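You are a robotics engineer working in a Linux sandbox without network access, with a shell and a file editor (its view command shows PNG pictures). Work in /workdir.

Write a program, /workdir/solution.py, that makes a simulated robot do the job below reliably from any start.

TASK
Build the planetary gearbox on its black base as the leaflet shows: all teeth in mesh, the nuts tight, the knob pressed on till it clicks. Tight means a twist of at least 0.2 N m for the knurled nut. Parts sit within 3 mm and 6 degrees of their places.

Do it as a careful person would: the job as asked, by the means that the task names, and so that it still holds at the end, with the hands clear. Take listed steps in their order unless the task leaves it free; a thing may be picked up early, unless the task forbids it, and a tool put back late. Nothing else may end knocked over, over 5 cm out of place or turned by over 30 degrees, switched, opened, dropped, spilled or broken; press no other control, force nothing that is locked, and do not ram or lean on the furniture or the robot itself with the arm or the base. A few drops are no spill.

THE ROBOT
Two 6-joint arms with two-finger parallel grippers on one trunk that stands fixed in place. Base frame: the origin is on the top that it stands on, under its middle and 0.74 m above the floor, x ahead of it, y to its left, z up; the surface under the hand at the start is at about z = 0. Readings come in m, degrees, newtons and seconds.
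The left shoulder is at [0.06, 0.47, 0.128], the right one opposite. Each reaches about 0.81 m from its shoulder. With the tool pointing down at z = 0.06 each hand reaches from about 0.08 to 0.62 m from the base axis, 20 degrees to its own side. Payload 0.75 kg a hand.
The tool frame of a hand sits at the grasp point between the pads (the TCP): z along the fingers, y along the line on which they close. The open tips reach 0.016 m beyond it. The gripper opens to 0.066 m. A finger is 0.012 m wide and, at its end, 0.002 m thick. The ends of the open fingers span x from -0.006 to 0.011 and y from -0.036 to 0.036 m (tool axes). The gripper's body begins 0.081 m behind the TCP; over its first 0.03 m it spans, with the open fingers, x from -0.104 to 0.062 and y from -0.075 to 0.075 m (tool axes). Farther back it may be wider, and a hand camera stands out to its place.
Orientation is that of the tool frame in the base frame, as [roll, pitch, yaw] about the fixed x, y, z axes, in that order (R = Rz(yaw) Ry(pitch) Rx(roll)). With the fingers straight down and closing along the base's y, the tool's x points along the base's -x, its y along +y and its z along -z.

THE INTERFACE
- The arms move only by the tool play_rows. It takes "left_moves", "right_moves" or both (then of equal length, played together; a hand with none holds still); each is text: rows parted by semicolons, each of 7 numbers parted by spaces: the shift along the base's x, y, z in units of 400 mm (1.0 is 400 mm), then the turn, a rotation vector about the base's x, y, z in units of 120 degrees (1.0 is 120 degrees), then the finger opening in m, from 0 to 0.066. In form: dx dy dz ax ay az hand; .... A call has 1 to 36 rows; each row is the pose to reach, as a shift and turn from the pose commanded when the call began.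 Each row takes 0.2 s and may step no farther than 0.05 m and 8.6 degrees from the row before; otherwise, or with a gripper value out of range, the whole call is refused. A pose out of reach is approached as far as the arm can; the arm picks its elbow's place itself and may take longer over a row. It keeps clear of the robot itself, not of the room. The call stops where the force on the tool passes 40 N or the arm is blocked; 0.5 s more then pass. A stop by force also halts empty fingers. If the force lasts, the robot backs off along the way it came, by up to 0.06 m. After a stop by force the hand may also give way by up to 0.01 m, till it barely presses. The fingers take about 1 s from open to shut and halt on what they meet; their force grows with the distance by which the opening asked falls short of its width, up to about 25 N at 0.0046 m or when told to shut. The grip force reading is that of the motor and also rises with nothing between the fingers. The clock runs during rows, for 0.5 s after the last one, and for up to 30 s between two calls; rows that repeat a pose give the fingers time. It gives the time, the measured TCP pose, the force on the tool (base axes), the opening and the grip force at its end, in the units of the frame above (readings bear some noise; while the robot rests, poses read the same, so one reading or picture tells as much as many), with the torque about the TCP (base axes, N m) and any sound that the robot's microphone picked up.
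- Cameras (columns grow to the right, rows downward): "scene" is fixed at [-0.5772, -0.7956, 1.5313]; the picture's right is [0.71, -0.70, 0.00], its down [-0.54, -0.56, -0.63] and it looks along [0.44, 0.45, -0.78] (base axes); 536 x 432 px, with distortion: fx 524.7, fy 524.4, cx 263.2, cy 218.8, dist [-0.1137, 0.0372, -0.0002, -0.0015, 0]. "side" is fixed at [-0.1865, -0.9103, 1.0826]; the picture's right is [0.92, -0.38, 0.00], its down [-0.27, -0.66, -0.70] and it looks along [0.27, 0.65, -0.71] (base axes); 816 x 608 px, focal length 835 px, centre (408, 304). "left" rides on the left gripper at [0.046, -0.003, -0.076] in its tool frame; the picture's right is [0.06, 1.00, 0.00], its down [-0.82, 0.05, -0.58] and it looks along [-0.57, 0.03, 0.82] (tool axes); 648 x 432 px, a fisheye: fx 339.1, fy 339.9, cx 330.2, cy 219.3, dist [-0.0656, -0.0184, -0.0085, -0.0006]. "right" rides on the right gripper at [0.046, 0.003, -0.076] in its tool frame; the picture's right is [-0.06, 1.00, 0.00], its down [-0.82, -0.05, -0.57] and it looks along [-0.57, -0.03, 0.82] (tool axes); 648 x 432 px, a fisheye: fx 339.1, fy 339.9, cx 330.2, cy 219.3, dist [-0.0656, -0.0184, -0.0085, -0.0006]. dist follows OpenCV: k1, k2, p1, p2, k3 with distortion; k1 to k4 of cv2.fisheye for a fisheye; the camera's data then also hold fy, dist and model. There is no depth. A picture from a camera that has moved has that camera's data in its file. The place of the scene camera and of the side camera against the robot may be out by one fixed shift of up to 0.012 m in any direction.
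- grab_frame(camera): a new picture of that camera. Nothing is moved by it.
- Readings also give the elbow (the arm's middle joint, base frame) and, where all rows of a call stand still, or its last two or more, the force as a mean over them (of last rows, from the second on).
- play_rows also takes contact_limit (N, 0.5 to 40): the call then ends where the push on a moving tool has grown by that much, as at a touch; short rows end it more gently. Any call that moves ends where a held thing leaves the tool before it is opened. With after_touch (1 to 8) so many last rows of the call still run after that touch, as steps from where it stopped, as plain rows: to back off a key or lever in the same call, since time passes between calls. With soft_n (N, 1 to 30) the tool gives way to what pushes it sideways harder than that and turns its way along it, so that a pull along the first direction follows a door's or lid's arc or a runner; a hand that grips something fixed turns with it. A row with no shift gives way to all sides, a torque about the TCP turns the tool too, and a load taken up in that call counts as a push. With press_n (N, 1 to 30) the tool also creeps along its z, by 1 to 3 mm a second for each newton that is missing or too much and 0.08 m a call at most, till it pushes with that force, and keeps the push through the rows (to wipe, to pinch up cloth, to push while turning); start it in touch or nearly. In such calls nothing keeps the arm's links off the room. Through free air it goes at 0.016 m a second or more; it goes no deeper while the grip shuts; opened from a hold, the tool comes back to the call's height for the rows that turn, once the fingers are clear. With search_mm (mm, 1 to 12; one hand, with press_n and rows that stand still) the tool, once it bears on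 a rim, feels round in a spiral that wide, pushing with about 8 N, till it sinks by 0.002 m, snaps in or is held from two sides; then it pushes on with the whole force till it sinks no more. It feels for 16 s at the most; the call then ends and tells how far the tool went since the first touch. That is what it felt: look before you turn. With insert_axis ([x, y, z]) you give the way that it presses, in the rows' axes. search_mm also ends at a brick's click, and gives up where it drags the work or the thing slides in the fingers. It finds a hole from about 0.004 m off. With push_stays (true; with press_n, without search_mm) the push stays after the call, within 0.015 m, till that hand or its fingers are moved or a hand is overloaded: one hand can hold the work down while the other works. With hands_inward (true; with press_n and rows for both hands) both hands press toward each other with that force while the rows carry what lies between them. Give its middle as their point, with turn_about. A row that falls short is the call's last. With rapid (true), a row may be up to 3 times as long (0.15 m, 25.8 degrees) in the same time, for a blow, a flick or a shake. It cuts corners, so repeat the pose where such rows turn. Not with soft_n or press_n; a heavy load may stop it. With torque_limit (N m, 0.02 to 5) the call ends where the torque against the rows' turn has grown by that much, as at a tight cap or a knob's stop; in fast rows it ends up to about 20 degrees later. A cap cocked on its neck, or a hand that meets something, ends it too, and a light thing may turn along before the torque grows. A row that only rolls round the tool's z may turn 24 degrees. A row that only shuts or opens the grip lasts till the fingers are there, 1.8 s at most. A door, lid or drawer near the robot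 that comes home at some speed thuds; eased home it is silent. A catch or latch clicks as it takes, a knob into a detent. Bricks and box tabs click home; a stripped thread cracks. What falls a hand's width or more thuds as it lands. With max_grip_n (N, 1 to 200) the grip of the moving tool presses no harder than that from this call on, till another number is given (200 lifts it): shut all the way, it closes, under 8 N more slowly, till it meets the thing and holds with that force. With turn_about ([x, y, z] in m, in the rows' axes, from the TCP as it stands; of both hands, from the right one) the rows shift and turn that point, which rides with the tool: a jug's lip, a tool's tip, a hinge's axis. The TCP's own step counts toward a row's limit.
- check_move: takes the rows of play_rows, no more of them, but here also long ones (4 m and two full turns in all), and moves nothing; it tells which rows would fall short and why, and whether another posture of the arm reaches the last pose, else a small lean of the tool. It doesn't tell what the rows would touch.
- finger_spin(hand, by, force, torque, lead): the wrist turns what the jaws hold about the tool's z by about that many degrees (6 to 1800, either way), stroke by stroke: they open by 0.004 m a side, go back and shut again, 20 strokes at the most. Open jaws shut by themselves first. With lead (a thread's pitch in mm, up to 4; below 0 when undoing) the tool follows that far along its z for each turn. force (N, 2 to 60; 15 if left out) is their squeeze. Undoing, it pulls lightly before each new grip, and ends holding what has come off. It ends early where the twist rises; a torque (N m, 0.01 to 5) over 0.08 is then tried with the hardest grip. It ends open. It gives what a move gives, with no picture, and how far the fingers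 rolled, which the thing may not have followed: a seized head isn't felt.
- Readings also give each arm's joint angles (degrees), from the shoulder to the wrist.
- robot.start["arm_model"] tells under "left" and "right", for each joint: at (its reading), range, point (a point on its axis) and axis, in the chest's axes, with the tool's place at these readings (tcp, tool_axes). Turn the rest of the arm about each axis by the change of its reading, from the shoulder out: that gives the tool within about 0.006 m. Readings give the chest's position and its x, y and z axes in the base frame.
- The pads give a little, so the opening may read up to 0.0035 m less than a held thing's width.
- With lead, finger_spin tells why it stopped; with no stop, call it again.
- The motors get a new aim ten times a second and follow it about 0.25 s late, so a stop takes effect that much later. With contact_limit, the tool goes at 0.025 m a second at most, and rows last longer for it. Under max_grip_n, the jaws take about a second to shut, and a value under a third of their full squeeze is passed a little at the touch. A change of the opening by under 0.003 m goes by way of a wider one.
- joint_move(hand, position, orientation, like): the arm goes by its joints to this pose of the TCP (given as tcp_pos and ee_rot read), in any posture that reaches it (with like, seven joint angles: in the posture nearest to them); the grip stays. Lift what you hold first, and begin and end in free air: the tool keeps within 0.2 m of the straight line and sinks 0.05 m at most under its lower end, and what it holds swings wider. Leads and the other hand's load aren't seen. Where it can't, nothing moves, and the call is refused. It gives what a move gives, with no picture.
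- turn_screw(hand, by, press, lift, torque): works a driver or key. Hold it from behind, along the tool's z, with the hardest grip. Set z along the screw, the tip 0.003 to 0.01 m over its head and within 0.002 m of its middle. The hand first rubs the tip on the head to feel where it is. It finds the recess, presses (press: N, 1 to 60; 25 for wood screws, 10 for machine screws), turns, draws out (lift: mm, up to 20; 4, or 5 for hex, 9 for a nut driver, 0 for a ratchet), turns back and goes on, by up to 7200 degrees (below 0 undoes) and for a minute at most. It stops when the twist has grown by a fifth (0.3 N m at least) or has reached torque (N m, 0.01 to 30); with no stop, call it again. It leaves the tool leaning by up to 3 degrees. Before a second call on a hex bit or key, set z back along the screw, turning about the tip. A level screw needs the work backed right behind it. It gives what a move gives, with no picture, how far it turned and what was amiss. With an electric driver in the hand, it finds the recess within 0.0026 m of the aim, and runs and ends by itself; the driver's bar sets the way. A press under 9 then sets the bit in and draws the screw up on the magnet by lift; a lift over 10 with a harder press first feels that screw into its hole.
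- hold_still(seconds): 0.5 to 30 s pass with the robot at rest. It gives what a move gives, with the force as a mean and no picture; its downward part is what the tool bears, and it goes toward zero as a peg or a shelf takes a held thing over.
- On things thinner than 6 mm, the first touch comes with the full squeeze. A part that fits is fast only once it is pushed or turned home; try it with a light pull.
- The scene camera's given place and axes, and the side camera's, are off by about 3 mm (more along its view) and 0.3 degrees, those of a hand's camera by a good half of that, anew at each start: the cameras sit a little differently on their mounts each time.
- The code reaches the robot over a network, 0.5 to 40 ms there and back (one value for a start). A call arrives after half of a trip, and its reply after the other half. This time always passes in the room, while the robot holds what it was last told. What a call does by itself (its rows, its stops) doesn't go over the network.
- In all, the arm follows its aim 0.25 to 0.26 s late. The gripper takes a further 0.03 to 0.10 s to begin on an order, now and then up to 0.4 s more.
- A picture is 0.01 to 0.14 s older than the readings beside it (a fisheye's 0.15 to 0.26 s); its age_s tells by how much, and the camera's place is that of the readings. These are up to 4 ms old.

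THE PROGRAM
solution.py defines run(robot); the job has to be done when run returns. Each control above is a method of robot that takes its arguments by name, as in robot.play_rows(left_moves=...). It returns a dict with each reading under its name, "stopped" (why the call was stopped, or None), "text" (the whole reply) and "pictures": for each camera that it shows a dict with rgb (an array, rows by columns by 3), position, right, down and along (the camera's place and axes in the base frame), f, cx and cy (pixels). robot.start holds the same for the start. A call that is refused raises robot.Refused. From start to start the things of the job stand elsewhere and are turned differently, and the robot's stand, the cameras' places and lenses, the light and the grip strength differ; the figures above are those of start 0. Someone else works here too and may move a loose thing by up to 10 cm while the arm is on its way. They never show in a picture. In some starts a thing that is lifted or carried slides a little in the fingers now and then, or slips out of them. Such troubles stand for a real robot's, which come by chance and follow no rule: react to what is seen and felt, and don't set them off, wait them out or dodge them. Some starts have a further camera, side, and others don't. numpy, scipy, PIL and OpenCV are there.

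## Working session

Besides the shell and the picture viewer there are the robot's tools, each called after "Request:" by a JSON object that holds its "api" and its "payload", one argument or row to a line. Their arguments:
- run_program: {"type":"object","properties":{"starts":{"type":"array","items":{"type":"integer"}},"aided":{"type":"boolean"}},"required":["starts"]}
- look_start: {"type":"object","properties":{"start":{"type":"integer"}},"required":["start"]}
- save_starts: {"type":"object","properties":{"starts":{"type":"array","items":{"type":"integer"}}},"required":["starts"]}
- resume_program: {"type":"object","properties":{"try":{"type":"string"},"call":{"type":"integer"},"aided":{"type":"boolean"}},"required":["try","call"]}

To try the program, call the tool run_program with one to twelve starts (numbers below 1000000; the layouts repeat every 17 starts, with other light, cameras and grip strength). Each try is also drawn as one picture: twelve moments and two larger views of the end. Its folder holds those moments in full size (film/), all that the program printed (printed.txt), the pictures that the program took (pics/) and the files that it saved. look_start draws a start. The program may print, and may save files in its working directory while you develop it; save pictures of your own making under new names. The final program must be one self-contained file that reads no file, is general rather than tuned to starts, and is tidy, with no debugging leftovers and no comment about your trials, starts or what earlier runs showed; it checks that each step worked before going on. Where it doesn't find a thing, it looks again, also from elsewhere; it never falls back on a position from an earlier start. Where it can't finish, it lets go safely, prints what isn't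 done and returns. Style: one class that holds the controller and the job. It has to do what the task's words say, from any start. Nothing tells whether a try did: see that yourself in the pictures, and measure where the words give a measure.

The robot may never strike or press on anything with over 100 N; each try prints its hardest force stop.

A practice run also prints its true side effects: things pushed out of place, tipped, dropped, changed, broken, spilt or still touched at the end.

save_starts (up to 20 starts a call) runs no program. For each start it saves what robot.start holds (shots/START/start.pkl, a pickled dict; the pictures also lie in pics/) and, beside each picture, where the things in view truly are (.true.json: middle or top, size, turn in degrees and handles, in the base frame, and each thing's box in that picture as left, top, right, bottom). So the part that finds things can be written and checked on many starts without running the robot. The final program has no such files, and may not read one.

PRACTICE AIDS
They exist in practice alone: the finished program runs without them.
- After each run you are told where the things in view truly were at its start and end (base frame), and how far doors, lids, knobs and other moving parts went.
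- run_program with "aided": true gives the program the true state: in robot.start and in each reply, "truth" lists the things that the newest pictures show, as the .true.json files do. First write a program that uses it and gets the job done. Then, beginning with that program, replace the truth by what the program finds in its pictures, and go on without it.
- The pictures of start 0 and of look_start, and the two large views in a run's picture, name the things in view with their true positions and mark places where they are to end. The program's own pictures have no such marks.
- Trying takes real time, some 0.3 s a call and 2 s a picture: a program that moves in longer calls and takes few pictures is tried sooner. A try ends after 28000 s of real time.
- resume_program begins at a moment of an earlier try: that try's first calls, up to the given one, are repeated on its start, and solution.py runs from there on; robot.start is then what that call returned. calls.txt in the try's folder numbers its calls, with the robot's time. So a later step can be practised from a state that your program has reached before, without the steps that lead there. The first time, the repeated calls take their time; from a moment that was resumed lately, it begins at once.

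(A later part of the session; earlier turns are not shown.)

```bash
cd /workdir && cat src/1_geometry.py src/2_models.py
```

```text
"""Builds the two-stage planetary gearbox with two arms and their hand cameras.

Parts are found by colour and measured by fitting edge models to the pictures. The arms'
readings are corrected against the gearbox base, and each part is aimed at its seat from a
picture that shows both. Lengths are in metres, but the part drawings are in millimetres.
"""
from itertools import product
from types import SimpleNamespace as Bag

import cv2
import numpy as np
from numpy import degrees as deg, pi, radians as rad
from numpy.linalg import norm
from scipy.ndimage import median_filter
from scipy.optimize import least_squares
from scipy.spatial.transform import Rotation

MM = 1e-3


# ---------------------------------------------------------------- poses

def rot_y(angle):
    c, s = np.cos(angle), np.sin(angle)
    return np.array([[c, 0, s], [0, 1, 0], [-s, 0, c]])


def rot_z(angle):
    c, s = np.cos(angle), np.sin(angle)
    return np.array([[c, -s, 0], [s, c, 0], [0, 0, 1]])


def rot_exp(vector):
    return cv2.Rodrigues(np.asarray(vector, float))[0]


def rot_log(matrix):
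    return Rotation.from_matrix(matrix).as_rotvec()


def pose(rotation=np.eye(3), position=(0, 0, 0)):
    result = np.eye(4)
    result[:3, :3], result[:3, 3] = rotation, position
    return result


def upright(x=0.0, y=0.0, z=0.0, yaw=0.0):
    return pose(rot_z(yaw), (x, y, z))


def inverse(frame):
    return pose(frame[:3, :3].T, -frame[:3, :3].T @ frame[:3, 3])


def carry(frame, points):
    return np.asarray(points) @ frame[:3, :3].T + frame[:3, 3]


def raised(frame, height):
    return upright(z=height) @ frame


def yaw_of(frame):
    return np.arctan2(frame[1, 0] - frame[0, 1], frame[0, 0] + frame[1, 1])


def tilt_of(frame):
    return np.arccos(np.clip(frame[2, 2], -1, 1))


def twist(start, end):
    """Shift and rotation vector from one pose to another."""
    return np.r_[end[:3, 3] - start[:3, 3], rot_log(end[:3, :3] @ start[:3, :3].T)]


def wrap(angle, period=2 * pi):
    return (angle + period / 2) % period - period / 2


def unit(angle):
    return np.stack([np.cos(angle), np.sin(angle)], -1)


def tool_pose(position, heading, lean=0.0):
    """Fingers down, the camera facing the heading, the tips leaning that way by lean."""
    return pose(rot_z(heading) @ rot_y(pi - lean), position)


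# ---------------------------------------------------------------- the robot's build

SHOULDERS = {"left": np.array([0.06, 0.47, 0.128]), "right": np.array([0.06, -0.47, 0.128])}
UPPER_ARM, FOREARM, WRIST = np.array([0.06, 0, 0.3]), 0.3, 0.1997
JOINT_LOW, JOINT_HIGH = rad([-170, -70, 24, -100, 14, -165]), rad([170, 66, 170, 100, 120, 165])
STICTION = rad([0.10, 0.95, 0.22, 0.12, 0.14, 0.12])  # how far each joint trails its aim
OPEN = 0.066
TIP = np.array([3.7, 0, 15.3]) * MM  # middle of the fingertips in the tool frame
FINGER_EDGES = np.array([[(18.43, 24.2, -35), (8.58, 1.73, 15.29)],
                         [(-1.11, 0, 15.37), (-24.96, 6.62, -50)],
                         [(8.58, 0, 15.3), (-1.11, 0, 15.37)]]) * MM
FINGER_OUTLINE = np.array([(8.58, 0, 15.3), (8.58, 1.73, 15.29), (18.43, 24.2, -35),
                           (28.5, 25, -46.7), (29, 60, -47), (0, 60, -80), (-29.4, 7.8, -62),
                           (-1.11, 0, 15.37)]) * MM


def forward(shoulder, q):
    turn = rot_z(q[0]) @ rot_y(q[1])
    elbow = shoulder + turn @ UPPER_ARM
    turn = turn @ rot_y(q[2])
    wrist = elbow + FOREARM * turn[:, 2]
    turn = turn @ rot_z(q[3]) @ rot_y(q[4]) @ rot_z(q[5])
    return pose(turn, wrist + WRIST * turn[:, 2])


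def backward(shoulder, tool):
    """Joint angles for a tool pose; a pose out of reach gives a stretched elbow."""
    wrist = tool[:3, 3] - WRIST * tool[:3, 2] - shoulder
    upper, kink = norm(UPPER_ARM), np.arctan2(UPPER_ARM[0], UPPER_ARM[2])
    span = min(norm(wrist), upper + FOREARM - 1e-9)
    waist = np.arctan2(wrist[1], wrist[0])
    lift = np.arctan2(norm(wrist[:2]), wrist[2]) - kink
    lift -= np.arccos((upper ** 2 + span ** 2 - FOREARM ** 2) / (2 * upper * span))
    elbow = pi + kink - np.arccos((upper ** 2 + FOREARM ** 2 - span ** 2) / (2 * upper * FOREARM))
    m = (rot_z(waist) @ rot_y(lift + elbow)).T @ tool[:3, :3]
    return np.array([waist, lift, elbow, np.arctan2(m[1, 2], m[0, 2]), tilt_of(m),
                     np.arctan2(m[2, 1], -m[2, 0])])


def jacobian(shoulder, q):
    here = forward(shoulder, q)
    return np.array([twist(here, forward(shoulder, q + 1e-5 * e)) for e in np.eye(6)]).T / 1e-5


def joint_margin(q):
    return min((q - JOINT_LOW).min(), (JOINT_HIGH - q).min())


def both_fingers(points, opening):
    return [(points + [0, opening / 2, 0]) * [1, side, 1] for side in (1, -1)]


def hand_points(opening):
    """Points on the outside of the hand, in the tool frame."""
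    tip = [(8.6, 0, 15.3), (8.6, 2, 15.3), (-1.1, 0, 15.3), (-1.1, 2, 15.3)]
    knee = [(18.5, 5, -35), (18.5, 24.5, -35), (-19.5, 5, -35), (-19.5, 24.5, -35)]
    root = list(product((-27, 0, 27), (6, 27), (-47, -65)))
    finger = np.vstack([np.linspace(tip, knee, 8).reshape(-1, 3), root]) * MM
    rail = product((-32, 0, 32), np.linspace(-75, 75, 9), (-81, -110))
    camera = product((38, 50, 62), (-18, 0, 18), (-70, -105))
    bracket = product((-55, -80, -108), (-24, 0, 24), (-86, -135))
    return np.vstack(both_fingers(finger, opening) + [np.array([*rail, *camera, *bracket]) * MM])


# ---------------------------------------------------------------- the parts' drawings (mm)

def circle(radius, count=40, at=(0, 0)):
    return unit(np.arange(count) * 2 * pi / count) * radius / np.cos(pi / count) + at


def arc(radius, first, last, count, at=(0, 0)):
    return unit(np.linspace(first, last, count)) * radius + at


def between(a, b, count):
    return np.linspace(a, b, count + 1)[1:-1]


def around(piece, count):
    return np.vstack([np.asarray(piece) @ rot_z(2 * pi * k / count)[:2, :2].T
                      for k in range(count)])


def teeth(flank, count):
    return around(np.vstack([np.array(flank) * [1, -1], flank[::-1]]), count)


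def spider(reach, radius, notch, count):
    """Three arms with round ends."""
    corner = unit(pi / 3) * notch
    away = corner - [reach, 0]
    angle = np.arctan2(away[1], away[0]) - np.arccos(radius / norm(away))
    end = arc(radius, -angle, angle, 11, (reach, 0))
    return around(np.vstack([[corner * [1, -1]], between(corner * [1, -1], end[0], count), end,
                             between(end[-1], corner, count)]), 3)


def lugged_circle(radius, reach, lug):
    angle = np.arcsin(lug / radius)
    end, wall = arc(lug, -pi / 2, pi / 2, 11, (reach, 0)), arc(radius, angle, 2 * pi / 3 - angle, 34)
    return around(np.vstack([between(wall[0] * [1, -1], end[0], 2), end,
                             between(end[-1], wall[0], 2), wall]), 3)


def prism(foot, top, outline, holes=(), trust=(1, 1, 1)):
    """An upright prism; trust weighs its top, foot and side edges in a fit."""
    return Bag(foot=foot, top=top, loops=[outline] + [hole[::-1] for hole in holes], trust=trust)


def edge_samples(piece, loop):
    """Rows of point, tangent, the two side normals, level (top 1, foot -1, side 0), length."""
    after = np.roll(loop, -1, 0)
    length = norm(after - loop, axis=1)
    one = np.ones(len(loop))
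    along = np.c_[(after - loop) / length[:, None], 0 * one]
    out = along[:, [1, 0, 2]] * [1, -1, 0]
    rows = [np.c_[(loop + after) / 2, z * one, along, out, out, level * one, trust * length]
            for z, level, trust in zip((piece.top, piece.foot), (1, -1), piece.trust)]
    count = max(1, int((piece.top - piece.foot) / 3 + 0.77))
    step = (piece.top - piece.foot) / count
    rows += [np.c_[loop, (piece.foot + step * (k + 0.5)) * one, 0 * along + [0, 0, 1], out,
                   np.roll(out, 1, 0), 0 * one, piece.trust[2] * step * one] for k in range(count)]
    return np.vstack(rows)


def solid(*pieces, cell=0.25):
    """Edge samples of a set of prisms, with height maps that tell what the solid hides."""
    radius = max(norm(piece.loops[0], axis=1).max() for piece in pieces)
    half = int(radius / cell) + 3
    low = np.full((2 * half + 1,) * 2, 9, "f4")
    high = -low
    for piece in pieces:
        inside = np.zeros(low.shape, "u1")
        for k, loop in enumerate(piece.loops):
            corners = np.round((loop / cell + half) * 16).astype("i4")
            cv2.fillPoly(inside, [corners], int(k == 0), shift=4)
        inside = inside > 0
        low[inside] = np.minimum(low[inside], piece.foot * MM)
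        high[inside] = np.maximum(high[inside], piece.top * MM)
    rows = np.vstack([edge_samples(piece, loop) for piece in pieces for loop in piece.loops])
    rows = rows[rows[:, 13] > 0]
    return Bag(point=rows[:, :3] * MM, tangent=rows[:, 3:6], normal=rows[:, 6:9],
               other_normal=rows[:, 9:12], level=rows[:, 12], length=rows[:, 13] * MM,
               radius=radius * MM, height=max(piece.top for piece in pieces) * MM,
               low=low, high=high, half=half, cell=cell * MM)


STUDS, PINS = around([(65, 0)], 3), around([(30, 0)], 3)
PINION = teeth([(11.7, 2.05), (14.5, 2.0), (16.8, 0.6)], 12)
RING_GAPS = teeth([(42.77, 3.4), (45.4, 2.1), (48, 0.6)], 36) @ rot_z(rad(5))[:2, :2].T

SHAPES = {
    "base": solid(
        prism(0, 3.9, around(np.linspace([74.7, -74.7], [74.7, 74.7], 31)[:-1], 4),
              trust=(0.6, 1, 0)),
        prism(3.9, 12.5, circle(40), trust=(0, 0, 0)),
        prism(12.5, 28, circle(74.8, 120), [circle(16.05)], (1, 0.3, 1)),
        *[prism(3.9, 6.7, circle(4.8, 16, at), trust=(1, 0, 0)) for at in around([(66, 66)], 4)],
        *[prism(28, 98.5, circle(3.7, 20, at), trust=(1, 0.3, 1)) for at in STUDS], cell=0.4),
    "bush": solid(
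        prism(14, 16, circle(20, 56), [circle(10.29)], (1, 0.5, 1)),
        prism(0, 14, circle(15.79), trust=(0, 1, 1))),
    "output carrier": solid(
        prism(0, 15.5, circle(10), trust=(0, 1, 1)),
        prism(15.5, 19.5, spider(30, 7.9, 13.1, 8)),
        *[prism(19.5, 34.5, circle(3.75, 20, at), trust=(1, 0.5, 1)) for at in PINS]),
    "middle carrier": solid(
        prism(1, 19, PINION, trust=(0, 1, 1)),
        prism(19, 23, spider(30, 7.9, 13.1, 8)),
        *[prism(23, 38, circle(3.75, 20, at), trust=(1, 0.5, 1)) for at in PINS]),
    "ring": solid(
        prism(0, 24, lugged_circle(56.1, 65, 9.45),
              [circle(48.43, 72)] + [circle(4.2, 20, at) for at in STUDS]),
        prism(1.3, 23.8, circle(50, 24), [RING_GAPS], (0.4, 0.7, 0.3))),
    "planet": solid(
        prism(1.7, 14.7, PINION),
        prism(15.5, 16, circle(11.67), [circle(4.05, 24)], (1, 0, 0))),
    "sun": solid(
        prism(1.7, 14.7, PINION),
        prism(14.7, 16, circle(11.67), trust=(0.5, 0, 0)),
        prism(16, 40, circle(5.72, 24)),
        prism(40, 51, circle(4.29, 24), trust=(1, 0.5, 1))),
    "cover": solid(
        prism(0.5, 6, spider(65, 11, 12.75, 16),
              [circle(6.32, 24)] + [circle(4.43, 20, at) for at in STUDS]),
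        prism(6, 18, circle(15.9), [circle(6.32, 24)], (1, 0.3, 1))),
    "nut": solid(
        prism(0, 5.4, circle(7.9), trust=(0, 1, 1)),
        prism(5.4, 15.3, circle(13, 48)),
        prism(15.9, 16, circle(3.9, 24), trust=(1, 0, 0))),
    "knob": solid(
        prism(0, 15.8, circle(11.3), trust=(0, 1, 1)),
        prism(15.8, 27, circle(21.3, 60))),
}


# period: the turn (degrees) after which a part looks the same; hue: its range against the
# table's colour, None for white and steel; patch: the outer and inner radius (mm) that it fills.
LOOKS = {
    "ring": Bag(period=120, hue=(-170, -115), patch=(57, 42)),
    "output carrier": Bag(period=120, hue=(85, 145), patch=(20, 0)),
    "middle carrier": Bag(period=120, hue=(21, 44), patch=(20, 0)),
    "bush": Bag(period=0, hue=(27, 52), patch=(20, 0)),
    "sun": Bag(period=30, hue=(42, 68), patch=(16, 0)),
    "knob": Bag(period=0, hue=(-20, 20), patch=(22, 0)),
    "cover": Bag(period=120, hue=None, patch=(14, 0)),
    "planet": Bag(period=30, hue=None, patch=(14, 0)),
    "nut": Bag(period=0, hue=None, patch=(14, 0)),
}


def turns_of(kind, step):
    """Turns about the part's axis, step degrees apart, that cover all its looks."""
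    return [upright(yaw=yaw) for yaw in rad(np.arange(0, LOOKS[kind].period or 1, step))]


# How each part is pinched: the fingertips' middle (radius, angles round the axis and height; the
# fingers close along that radius), the width between them and their room on the way in (mm).
GRIPS = {
    "bush": Bag(radius=0, angles=[0], height=10, width=40, room=24),
    "output carrier": Bag(radius=11.6, angles=[0], height=15.5, width=52.5, room=13.5),
    "middle carrier": Bag(radius=11.6, angles=[0], height=19, width=52.5, room=13.5),
    "ring": Bag(radius=49.5, angles=range(25, 100, 10), height=15, width=13.3, room=18),
    "planet": Bag(radius=0, angles=[15], height=10, width=33, room=18),
    "sun": Bag(radius=0, angles=[0], height=29, width=11.5, room=22),
    "cover": Bag(radius=0, angles=range(0, 120, 15), height=10.5, width=31.8, room=18),
    "nut": Bag(radius=0, angles=[0], height=9, width=26, room=18),
    "knob": Bag(radius=0, angles=[0], height=19.5, width=42.6, room=20),
}


def grip_pose(kind, angle, side, lean):
    """The tool's pose in the frame of a part that it grips."""
    grip = GRIPS[kind]
    tips = np.r_[unit(angle) * grip.radius, grip.height] * MM
    return tool_pose(tips, angle + side * pi / 2, lean) @ pose(position=-TIP)


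def alike(kind, frame):
    """The poses in which a part is no different from the part at this pose."""
    return [frame @ upright(yaw=yaw) for yaw in rad(np.arange(0, 360, LOOKS[kind].period or 15))]
```

```bash
cd /workdir && cat src/3_vision.py
```

```text
# ---------------------------------------------------------------- fitting drawings to pictures

def fisheye_radius(lens, angle):
    return angle * np.polyval([*lens.dist[::-1], 1], angle ** 2)


def project(lens, points):
    """Pixels of points given in the camera's frame."""
    across = np.hypot(points[..., 0], points[..., 1]) + 1e-12
    angle = np.arctan2(across, points[..., 2])
    radius = fisheye_radius(lens, np.minimum(angle, 1.2)) + np.maximum(angle - 1.2, 0)
    return points[..., :2] * (radius / across)[..., None] * lens.focal + lens.centre


def pixels_of(view, points):
    return project(view.lens, carry(inverse(view.eye), points))


def point_at(view, pixel, height):
    """Where the ray of a pixel meets a level plane."""
    flat = (np.asarray(pixel, float) - view.lens.centre) / view.lens.focal + 1e-12
    angles = np.linspace(0, 1.3, 600)
    angle = np.interp(norm(flat), fisheye_radius(view.lens, angles), angles)
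    ray = view.eye[:3, :3] @ np.r_[flat / norm(flat) * np.sin(angle), np.cos(angle)]
    return view.eye[:3, 3] + ray * (height - view.eye[2, 3]) / min(ray[2], -0.05)


def camera_pose(picture):
    left, _, right = np.linalg.svd(np.array([picture[k] for k in ("right", "down", "along")]).T)
    return pose(left @ right, picture["position"])


def make_view(picture, tool, mount, opening):
    """A hand camera's picture; clear holds each pixel's distance from the fingers and the rim."""
    lens = Bag(focal=np.array([picture["f"], picture["fy"]]), dist=list(picture["dist"])[:4],
               centre=np.array([picture["cx"], picture["cy"]]))
    free = np.zeros(picture["rgb"].shape[:2], "u1")
    cv2.circle(free, tuple(lens.centre.astype(int)), int(0.95 * lens.focal[0]), 1, -1)
    for outline in both_fingers(FINGER_OUTLINE, opening):
        outline = np.linspace(outline, np.roll(outline, -1, 0), 10, axis=1).reshape(-1, 3)
        cv2.fillPoly(free, [project(lens, carry(inverse(mount), outline)).round().astype("i4")], 0)
    free[[0, -1]] = free[:, [0, -1]] = 0
    return Bag(image=cv2.GaussianBlur(picture["rgb"].astype("f4"), (0, 0), 0.7), lens=lens,
               clear=cv2.distanceTransform(free, cv2.DIST_L2, 3), tool=tool, eye=tool @ mount,
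               edge_maps=None)


def lookup(image, pixels):
    column, row = np.moveaxis(np.round(pixels).astype(int), -1, 0)
    return image[np.clip(row, 0, image.shape[0] - 1), np.clip(column, 0, image.shape[1] - 1)]


def hidden_by(shape, points, eye):
    """Which of the points the solid hides from the eye; all in the solid's frame."""
    ray = eye - points
    ray /= norm(ray, axis=1)[:, None]
    a = (ray[:, :2] ** 2).sum(1) + 1e-12
    b = (ray[:, :2] * points[:, :2]).sum(1)
    root = np.sqrt(np.maximum(b * b - a * ((points[:, :2] ** 2).sum(1) - shape.radius ** 2), 0))
    slab = (np.array([[0], [shape.height]]) - points[:, 2]) / (ray[:, 2] + 1e-12)
    enter = np.maximum(np.maximum((-b - root) / a, slab.min(0)), 0)
    leave = np.minimum((-b + root) / a, slab.max(0))
    crossing = leave > enter + 1e-5
    steps = np.linspace(0.03, 0.995, 36) ** 1.5
    way = enter[crossing, None] + (leave - enter)[crossing, None] * steps
    probe = (points[crossing, None] + way[..., None] * ray[crossing, None]).astype("f4")
    index = (probe[..., :2] / shape.cell + (shape.half + 0.5)).astype("i4")
    index = index[..., 1] * len(shape.low) + index[..., 0]
    hidden = np.zeros(len(points), bool)
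    hidden[crossing] = ((probe[..., 2] > shape.low.ravel()[index])
                        & (probe[..., 2] < shape.high.ravel()[index])).any(1)
    return hidden


def edges_in_view(view, bodies, frame, others=(), margin=6):
    """The edges that the view shows of bodies, a list of (kind, pose in the frame).

    others, with poses in the robot's base frame, only hide.
    """
    screens = [(SHAPES[kind], inverse(frame @ at)) for kind, at in bodies]
    screens += [(SHAPES[kind], inverse(at)) for kind, at in others]
    rows = []
    for kind, at in bodies:
        shape = SHAPES[kind]
        sight = carry(inverse(frame @ at), view.eye[:3, 3]) - shape.point
        a, b = shape.normal, shape.other_normal
        facing, other_facing = (sight * a).sum(1) > 0, (sight * b).sum(1) > 0
        skyline = (facing != other_facing) & (b[:, 0] * a[:, 1] > b[:, 1] * a[:, 0])
        keep = np.nonzero(np.where(shape.level == 0, skyline,
                                   facing | (sight[:, 2] * shape.level > 0)))[0]
        proud = shape.point[keep] + 0.25 * MM * (a[keep] + b[keep]) + [0, 0, 0.15 * MM]
        proud = carry(frame @ at, proud)
        shown = lookup(view.clear, pixels_of(view, proud)) > margin
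        for screen, into in screens:
            keep, proud = keep[shown], proud[shown]
            shown = ~hidden_by(screen, carry(into, proud), carry(into, view.eye[:3, 3]))
        keep = keep[shown]
        rows.append(np.c_[carry(at, shape.point[keep]), shape.tangent[keep] @ at[:3, :3].T,
                          shape.length[keep]])
    rows = np.vstack(rows)
    return Bag(point=rows[:, :3], tangent=rows[:, 3:6], length=rows[:, 6])


def draw_edges(view, edges, frame):
    """Pixel, normal in the picture and weight (length in pixels) of each edge sample."""
    pixels = pixels_of(view, carry(frame, edges.point))
    along = (pixels_of(view, carry(frame, edges.point + 1e-5 * edges.tangent)) - pixels) / 1e-5
    scale = norm(along, axis=1) + 1e-9
    return pixels, along[:, ::-1] * [1, -1] / scale[:, None], np.minimum(scale * edges.length, 8)


def nearest_edges(view, pixels, normals, reach):
    """Distance along each normal to the likeliest edge in the picture, and that edge's strength."""
    offsets = np.arange(-reach - 1.5, reach + 1.6, 0.5)
    lines = pixels[:, None] + offsets[:, None] * normals[:, None]
    aside = (normals[:, ::-1] * [1, -1])[:, None]
    profile = sum(cv2.remap(view.image, (lines + k * aside).astype("f4"), None, cv2.INTER_CUBIC,
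                            borderMode=cv2.BORDER_REPLICATE) for k in (-1, 0, 1)) / 3
    step = norm(profile[:, 2:] - profile[:, :-2], axis=2) * 100 / (profile[:, 1:-1].mean(2) + 40)
    before, here, after, offsets = step[:, :-2], step[:, 1:-1], step[:, 2:], offsets[2:-2]
    strength = np.where((here >= before) & (here > after), here ** 2 / (here ** 2 + 64), 0)
    merit = strength * here ** 0.25 * np.exp(-0.5 * (offsets / (0.6 * reach)) ** 2)
    best = np.arange(len(pixels)), merit.argmax(1)
    bend = np.minimum(before[best] - 2 * here[best] + after[best], -1e-6)
    fraction = np.clip(0.25 * (before[best] - after[best]) / bend, -0.5, 0.5)
    return offsets[best[1]] + fraction, strength[best]


def pull_onto_edges(view, edges, frame, prior, spread, reaches):
    """Gauss-Newton steps of a frame toward the picture's edges.

    spread says how far it may stray from the prior: mm along and degrees about its own axes.
    """
    if len(edges.point) < 8:
        return Bag(pose=frame, quality=0.0, support=0.0)
    stiffness = 1 / np.r_[np.array(spread[:3]) * MM, rad(spread[3:])] ** 2
    for reach in reaches:
        pixels, normals, length = draw_edges(view, edges, frame)
        miss, strength = nearest_edges(view, pixels, normals, reach)
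        weight = 1.4 * length * strength / (1 + (miss / max(0.35, reach / 4)) ** 2)
        nudged = pixels_of(view, carry(frame, edges.point[:, None] + 1e-6 * np.eye(3)))
        slope = ((nudged - pixels[:, None]) * normals[:, None]).sum(2) / 1e-6
        slope = np.c_[slope, np.cross(edges.point, slope)]
        step = np.linalg.solve(
            slope.T @ (slope * weight[:, None]) + np.diag(stiffness),
            slope.T @ (weight * miss) + stiffness * twist(np.eye(4), inverse(frame) @ prior))
        frame = frame @ pose(rot_exp(step[3:]), step[:3])
    support = (length * strength * np.exp(-0.5 * (miss / 0.7) ** 2)).sum()
    return Bag(pose=frame, quality=support / (length.sum() + 20), support=support)


def refine(view, bodies, frame, spread, others=(), prior=None):
    prior = frame if prior is None else prior
    for reaches in (7, 6, 5, 4), (3, 3, 2, 2):
        edges = edges_in_view(view, bodies, frame, others)
        found = pull_onto_edges(view, edges, frame, prior, spread, reaches)
        frame = found.pose
    return found


MAP_BORDER = 64


def edge_maps(view):
    """How clearly an edge runs through each pixel, for twelve directions."""
    if view.edge_maps is None:
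        scale = (12.5 / (view.image.mean(2) + 40))[..., None]
        gx, gy = cv2.Sobel(view.image, -1, 1, 0) * scale, cv2.Sobel(view.image, -1, 0, 1) * scale
        xx, xy, yy = (gx * gx).sum(2), (gx * gy).sum(2), (gy * gy).sum(2)
        maps = []
        for c, s in unit(np.arange(12) * pi / 12).astype("f4"):
            energy = c * c * xx + 2 * c * s * xy + s * s * yy
            clarity = energy / (energy + 100) * np.square(np.square(energy / (xx + yy + 1e-3)))
            clarity[view.clear < 4] = 0.1
            clarity = np.pad(cv2.GaussianBlur(clarity, (0, 0), 0.9), MAP_BORDER, constant_values=0.1)
            maps.append((255 * clarity).astype("u1"))
        view.edge_maps = maps
    return view.edge_maps


def slide(view, bodies, frame, reach, others):
    """Score and level shift of the frame that best lay its edges on the picture's."""
    edges = edges_in_view(view, bodies, frame, others)
    if len(edges.point) < 8:
        return 0.0, frame
    few = slice(None, None, max(1, len(edges.point) // 200))
    pixels, normals, length = (column[few] for column in draw_edges(view, edges, frame))
    directions = np.round(np.arctan2(normals[:, 1], normals[:, 0]) * 12 / pi).astype(int) % 12
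    reach = min(reach, MAP_BORDER)
    maps, size = edge_maps(view), 2 * reach + 1
    total = np.zeros((size, size), "f4")
    corners = np.round(pixels).astype(int) + MAP_BORDER - reach
    for (x, y), direction, weight in zip(corners, directions, length.astype("f4")):
        total += weight * maps[direction][y:y + size, x:x + size]
    y, x = np.unravel_index(total.argmax(), total.shape)
    middle = carry(frame, edges.point.mean(0))
    moved = point_at(view, pixels_of(view, middle) + [x - reach, y - reach], middle[2])
    return total[y, x] / (length.sum() + 20), pose(position=moved - middle) @ frame


def search(view, bodies, guesses, reach, spread, others=(), tries=2):
    """The best fit within reach pixels of any of the guessed frames."""
    slid = sorted((slide(view, bodies, guess, reach, others) for guess in guesses),
                  key=lambda entry: -entry[0])
    return max((refine(view, bodies, frame, spread, others) for _, frame in slid[:tries]),
               key=lambda found: found.quality)


def alone(kind):
    return [(kind, np.eye(4))]


def fit_mount(picture, mount, opening):
    """The camera's pose on the hand, from where the picture shows the fingers."""
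    view = make_view(picture, np.eye(4), mount, opening)
    rows = []
    for (a, b), count in zip(np.vstack(both_fingers(FINGER_EDGES, opening)), (30, 30, 5) * 2):
        span = norm(b - a)
        rows += [np.r_[a + (b - a) * t, (b - a) / span, span / count]
                 for t in np.linspace(0.1, 0.9, count)]
    rows = np.array(rows)
    edges = Bag(point=carry(inverse(mount), rows[:, :3]), tangent=rows[:, 3:6] @ mount[:3, :3],
                length=rows[:, 6])
    fits = [pull_onto_edges(view, edges, mount @ pose(position=shift * MM), mount,
                            (2, 2, 3, 0.1, 0.1, 0.1), (14, 12, 10, 8, 6, 4, 3, 2, 2))
            for shift in np.vstack([np.zeros(3), 2 * np.eye(3), -2 * np.eye(3)])]
    found = max(fits, key=lambda fit: fit.quality)
    return Bag(pose=inverse(found.pose @ inverse(mount)) @ mount, quality=found.quality)
```

```bash
cd /workdir && cat src/4_survey.py src/5_clearance.py
```

```text
# ---------------------------------------------------------------- finding things on the table

CELL = 2.5 * MM
GRID = np.stack(np.meshgrid(np.arange(-0.3, 0.9, CELL), np.arange(-0.75, 0.75, CELL), [0.008]),
                -1)[:, :, 0].astype("f4")
GRID_X, GRID_Y = GRID[..., 0], GRID[..., 1]


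def cells_of(points):
    return (points[..., :2] - GRID[0, 0, :2]) / CELL


def disc_on_grid(centre, radius):
    return np.hypot(GRID_X - centre[0], GRID_Y - centre[1]) < radius


def from_above(view):
    """Log brightness and two colour axes on the grid, against the table's; NaN where unseen."""
    pixels = pixels_of(view, GRID).astype("f4")
    seen = (lookup(view.clear, pixels) > 5) & disc_on_grid(view.eye[:2, 3], 1.8 * view.eye[2, 3])
    colour = np.log(cv2.remap(view.image, pixels, None, cv2.INTER_LINEAR) + 12)
    middle = seen & (abs(GRID_X - 0.23) < 0.2) & (abs(GRID_Y) < 0.5)
    colour -= np.median(colour[middle if middle.sum() > 1500 else seen], axis=0)
    colour[~seen] = np.nan
    return (colour @ [[1 / 3, 1, 0], [1 / 3, -0.5, 0.866], [1 / 3, -0.5, -0.866]]).astype("f2")


def table_map(views):
    """The table from above: how the median of the views differs from the bare table."""
    layers = np.sort([from_above(view) for view in views], axis=0)
    count = np.isfinite(layers).sum(0)
    colour = np.nan_to_num(np.take_along_axis(layers, count[None] // 2, 0)[0].astype("f4"))
    light, a, b = np.moveaxis(colour, 2, 0)
    return Bag(seen=count[..., 0] > 0, light=light, hue=deg(np.arctan2(b, a)),
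               vivid=np.hypot(a, b), warm=a + 0.577 * b)


def peaks(mask, radius, least, hollow=0.0):
    """Places where the mask fills most of a disc or annulus, the fullest first."""
    steps = np.arange(-int(radius / CELL), int(radius / CELL) + 1) * CELL
    away = np.hypot(*np.meshgrid(steps, steps))
    kernel = ((away <= radius) & (away >= hollow)).astype("f4")
    fill = cv2.GaussianBlur(cv2.filter2D(mask.astype("f4"), -1, kernel / kernel.sum()), (0, 0), 2)
    top = (fill > least) & (fill >= cv2.dilate(fill, np.ones(kernel.shape, "u1")))
    places = []
    for place in GRID[top][np.argsort(-fill[top])][:200, :2]:
        if all(norm(place - other) > radius for other in places):
            places.append(place)
    return places


def find_base(view):
    """The base in a view whose pose may still be some degrees out."""
    top = table_map([view])
    dark = top.seen & (top.light < -0.55) & (top.vivid < 0.45)
    fits = [Bag(quality=0.0, support=0.0)]
    for place in peaks(dark, 0.075, 0.5)[:3]:
        if min(norm(place - shoulder[:2]) for shoulder in SHOULDERS.values()) < 0.17:
            continue
        guesses = [upright(*point_at(view, pixels_of(view, [*place, 0.008]), z + 0.02)[:2], z, yaw)
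                   for yaw in rad(np.arange(0, 360, 6)) for z in (-0.015, 0, 0.015)]
        found = search(view, alone("base"), guesses, 30, (30, 30, 30, 5, 5, 10), tries=6)
        fits += [refine(view, alone("base"), found.pose @ upright(yaw=k * pi / 2),
                        (30, 30, 30, 5, 5, 10)) for k in range(4)]
    return max(fits, key=lambda found: found.support)


def fit_arm_errors(sightings):
    """The base's pose, and for each arm its joints' zero errors and a shift, from sightings.

    A sighting is (hand, joint angles as read, the base's pose in the tool frame).
    """
    usual = np.r_[rad([0.3, 0.3, 0.3, 3, 3, 3]), [0.01] * 3]

    def unpack(x):
        return upright(x[0], x[1], 0, x[2]), dict(zip(SHOULDERS, x[3:].reshape(2, 9)))

    def misfit(x):
        base, errors = unpack(x)
        rows = [error / usual for error in errors.values()]
        for hand, q, seen in sightings:
            tool = forward(SHOULDERS[hand] + errors[hand][6:], q + errors[hand][:6])
            rows.append(twist(base, tool @ seen) / np.r_[[MM] * 3, rad([0.25] * 3)])
        return np.concatenate(rows)

    first = forward(SHOULDERS[sightings[0][0]], sightings[0][1]) @ sightings[0][2]
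    guess = np.r_[first[:2, 3], yaw_of(first), np.zeros(18)]
    return unpack(least_squares(misfit, guess, loss="soft_l1", f_scale=2).x)


def measure_room(top, base):
    """The table's open area and the heights of what stands round it, from a map of all of it."""
    bare = cv2.morphologyEx((top.seen & (top.warm < 0.08)).astype("u1"), cv2.MORPH_OPEN,
                            np.ones((7, 7)))
    _, labels, sizes, _ = cv2.connectedComponentsWithStats(bare)
    bare = labels == 1 + sizes[1:, cv2.CC_STAT_AREA].argmax()
    rows = bare.sum(1) * CELL > 0.1
    ys = GRID_Y[rows, 0]
    far, near = np.where(bare, GRID_X, -9)[rows].max(1), np.where(bare, GRID_X, 9)[rows].min(1)
    foot, wall = np.percentile(far, [20, 70])
    sides = ys[median_filter(far, 61) < (foot + wall) / 2 + CELL][[0, -1]]
    leaflet = (GRID_X > foot) & (GRID_Y > sides[0]) & (GRID_Y < sides[1])
    free = (GRID_X > np.percentile(near, 30)) & (GRID_X < wall) & rows[:, None] & ~leaflet
    free &= (abs(carry(inverse(base), GRID)[..., :2]).max(2) > 0.078) & ~disc_on_grid((0, 0), 0.056)
    heights = np.where(leaflet, np.minimum(1.8 * (GRID_X - foot), 0.27), -1).astype("f4")
    heights[disc_on_grid((0, 0), 0.05)] = 0.09
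    heights[(GRID_X > wall) | ((GRID_X < 0.015) & (abs(GRID_Y) < 0.035))] = 2
    for shoulder in SHOULDERS.values():
        free &= ~disc_on_grid(shoulder, 0.112)
        heights[disc_on_grid(shoulder, 0.108)] = 0.02
        heights[disc_on_grid(shoulder, 0.065)] = 0.2
    return Bag(free=free, heights=heights)


def colour_mask(top, kind):
    hue = LOOKS[kind].hue
    if hue:
        return (top.vivid > 0.3) & (top.hue > hue[0]) & (top.hue < hue[1])
    coloured = cv2.dilate((top.vivid > 0.4).astype("u1"), np.ones((3, 3))) > 0
    return ~coloured & (top.warm + 0.25 * np.maximum(top.light - 0.1, 0) > 0.07)


def overlap(a, b):
    """Whether two things, each with a kind and a pose, claim the same room."""
    small, large = sorted((a, b), key=lambda thing: SHAPES[thing.kind].radius)
    shape = SHAPES[large.kind]
    probes = carry(inverse(large.pose) @ small.pose, np.c_[circle(8 * MM, 8), np.zeros(8)])
    return (norm(a.pose[:2, 3] - b.pose[:2, 3]) < 0.022
            or (lookup(shape.high, probes[:, :2] / shape.cell + shape.half) > 0).any())


def spot_parts(views, top, room):
    """The parts that stand upright on the table in these views, whose map is top."""
    found = []
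    for kind, look in LOOKS.items():
        outer, inner = np.array(look.patch) * MM
        for place in peaks(room.free & colour_mask(top, kind), outer, 0.35, inner)[:30]:
            place = np.r_[place, 0.008]
            showing = [view for view in views
                       if lookup(view.clear, pixels_of(view, place))
                       > 0.6 * outer * view.lens.focal[0] / norm(view.eye[:3, 3] - place)]
            fits = []
            for view in sorted(showing, key=lambda view: norm(view.eye[:3, 3] - place))[:2]:
                foot = point_at(view, pixels_of(view, place), 0.4 * SHAPES[kind].height)
                guesses = [upright(*foot[:2]) @ turn for turn in turns_of(kind, 6)]
                fits.append(search(view, alone(kind), guesses, int(6 / view.eye[2, 3]),
                                   (30, 30, 0.2, 0.1, 0.1, 10)))
            if fits:
                best = max(fits, key=lambda fit: fit.quality)
                found.append(Bag(kind=kind, pose=best.pose, quality=best.quality))
    parts = []
    for part in sorted(found, key=lambda part: -part.quality + 0.05 * (part.kind == "nut")):
        least = 0.3 if part.kind == "nut" else 0.38
        if part.quality > least and not any(overlap(part, other) for other in parts):
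            parts.append(part)
    return parts


# ---------------------------------------------------------------- keeping clear of things

MARGINS = ((0, 400), (1, 60), (2, 20), (4, 6), (8, 2))  # cells of room, and the cost of less
BLOCKED = 300


def obstacle_maps(heights, bodies):
    """Height maps of the room and the bodies in it, grown by each of the margins."""
    heights = heights.copy()
    for kind, frame in bodies:
        shape = SHAPES[kind]
        rows, columns = 3 * np.array(np.nonzero(shape.high[::3, ::3] > 0))
        flat = (np.c_[columns, rows] - shape.half) * shape.cell
        for share in 0, 0.5, 1:
            z = share * shape.high[rows, columns] + (1 - share) * shape.low[rows, columns]
            points = carry(frame, np.c_[flat, z])
            x, y = np.clip(cells_of(points).round(), 0, np.array(heights.T.shape) - 1).astype(int).T
            np.maximum.at(heights, (y, x), points[:, 2].astype("f4"))
    return [cv2.dilate(heights, cv2.getStructuringElement(cv2.MORPH_ELLIPSE, (2 * cells + 1,) * 2))
            + 0.6 * cells * CELL for cells, _ in MARGINS]


def crowding(maps, points):
    """The cost of points being near obstacles; over BLOCKED where they are in one."""
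    cells, z = cells_of(points), points[:, 2]
    cost = 400 * (z.min() < MM)
    for heights, (_, price) in zip(maps[::-1], MARGINS[::-1]):
        if not (z < lookup(heights, cells)).any():
            break
        cost += price
    return cost


def posture_cost(q):
    """The cost of a posture for fine work; over BLOCKED where the arm cannot take it."""
    margin = deg(joint_margin(q))
    stretch = max(0, 48 - deg(q[2]))
    return (1000 * (margin < 0) + 2 * max(0, 10 - margin) + 0.03 * stretch ** 2
            + 1.5 * abs(q[5]) + 2 * abs(q[3]))
```

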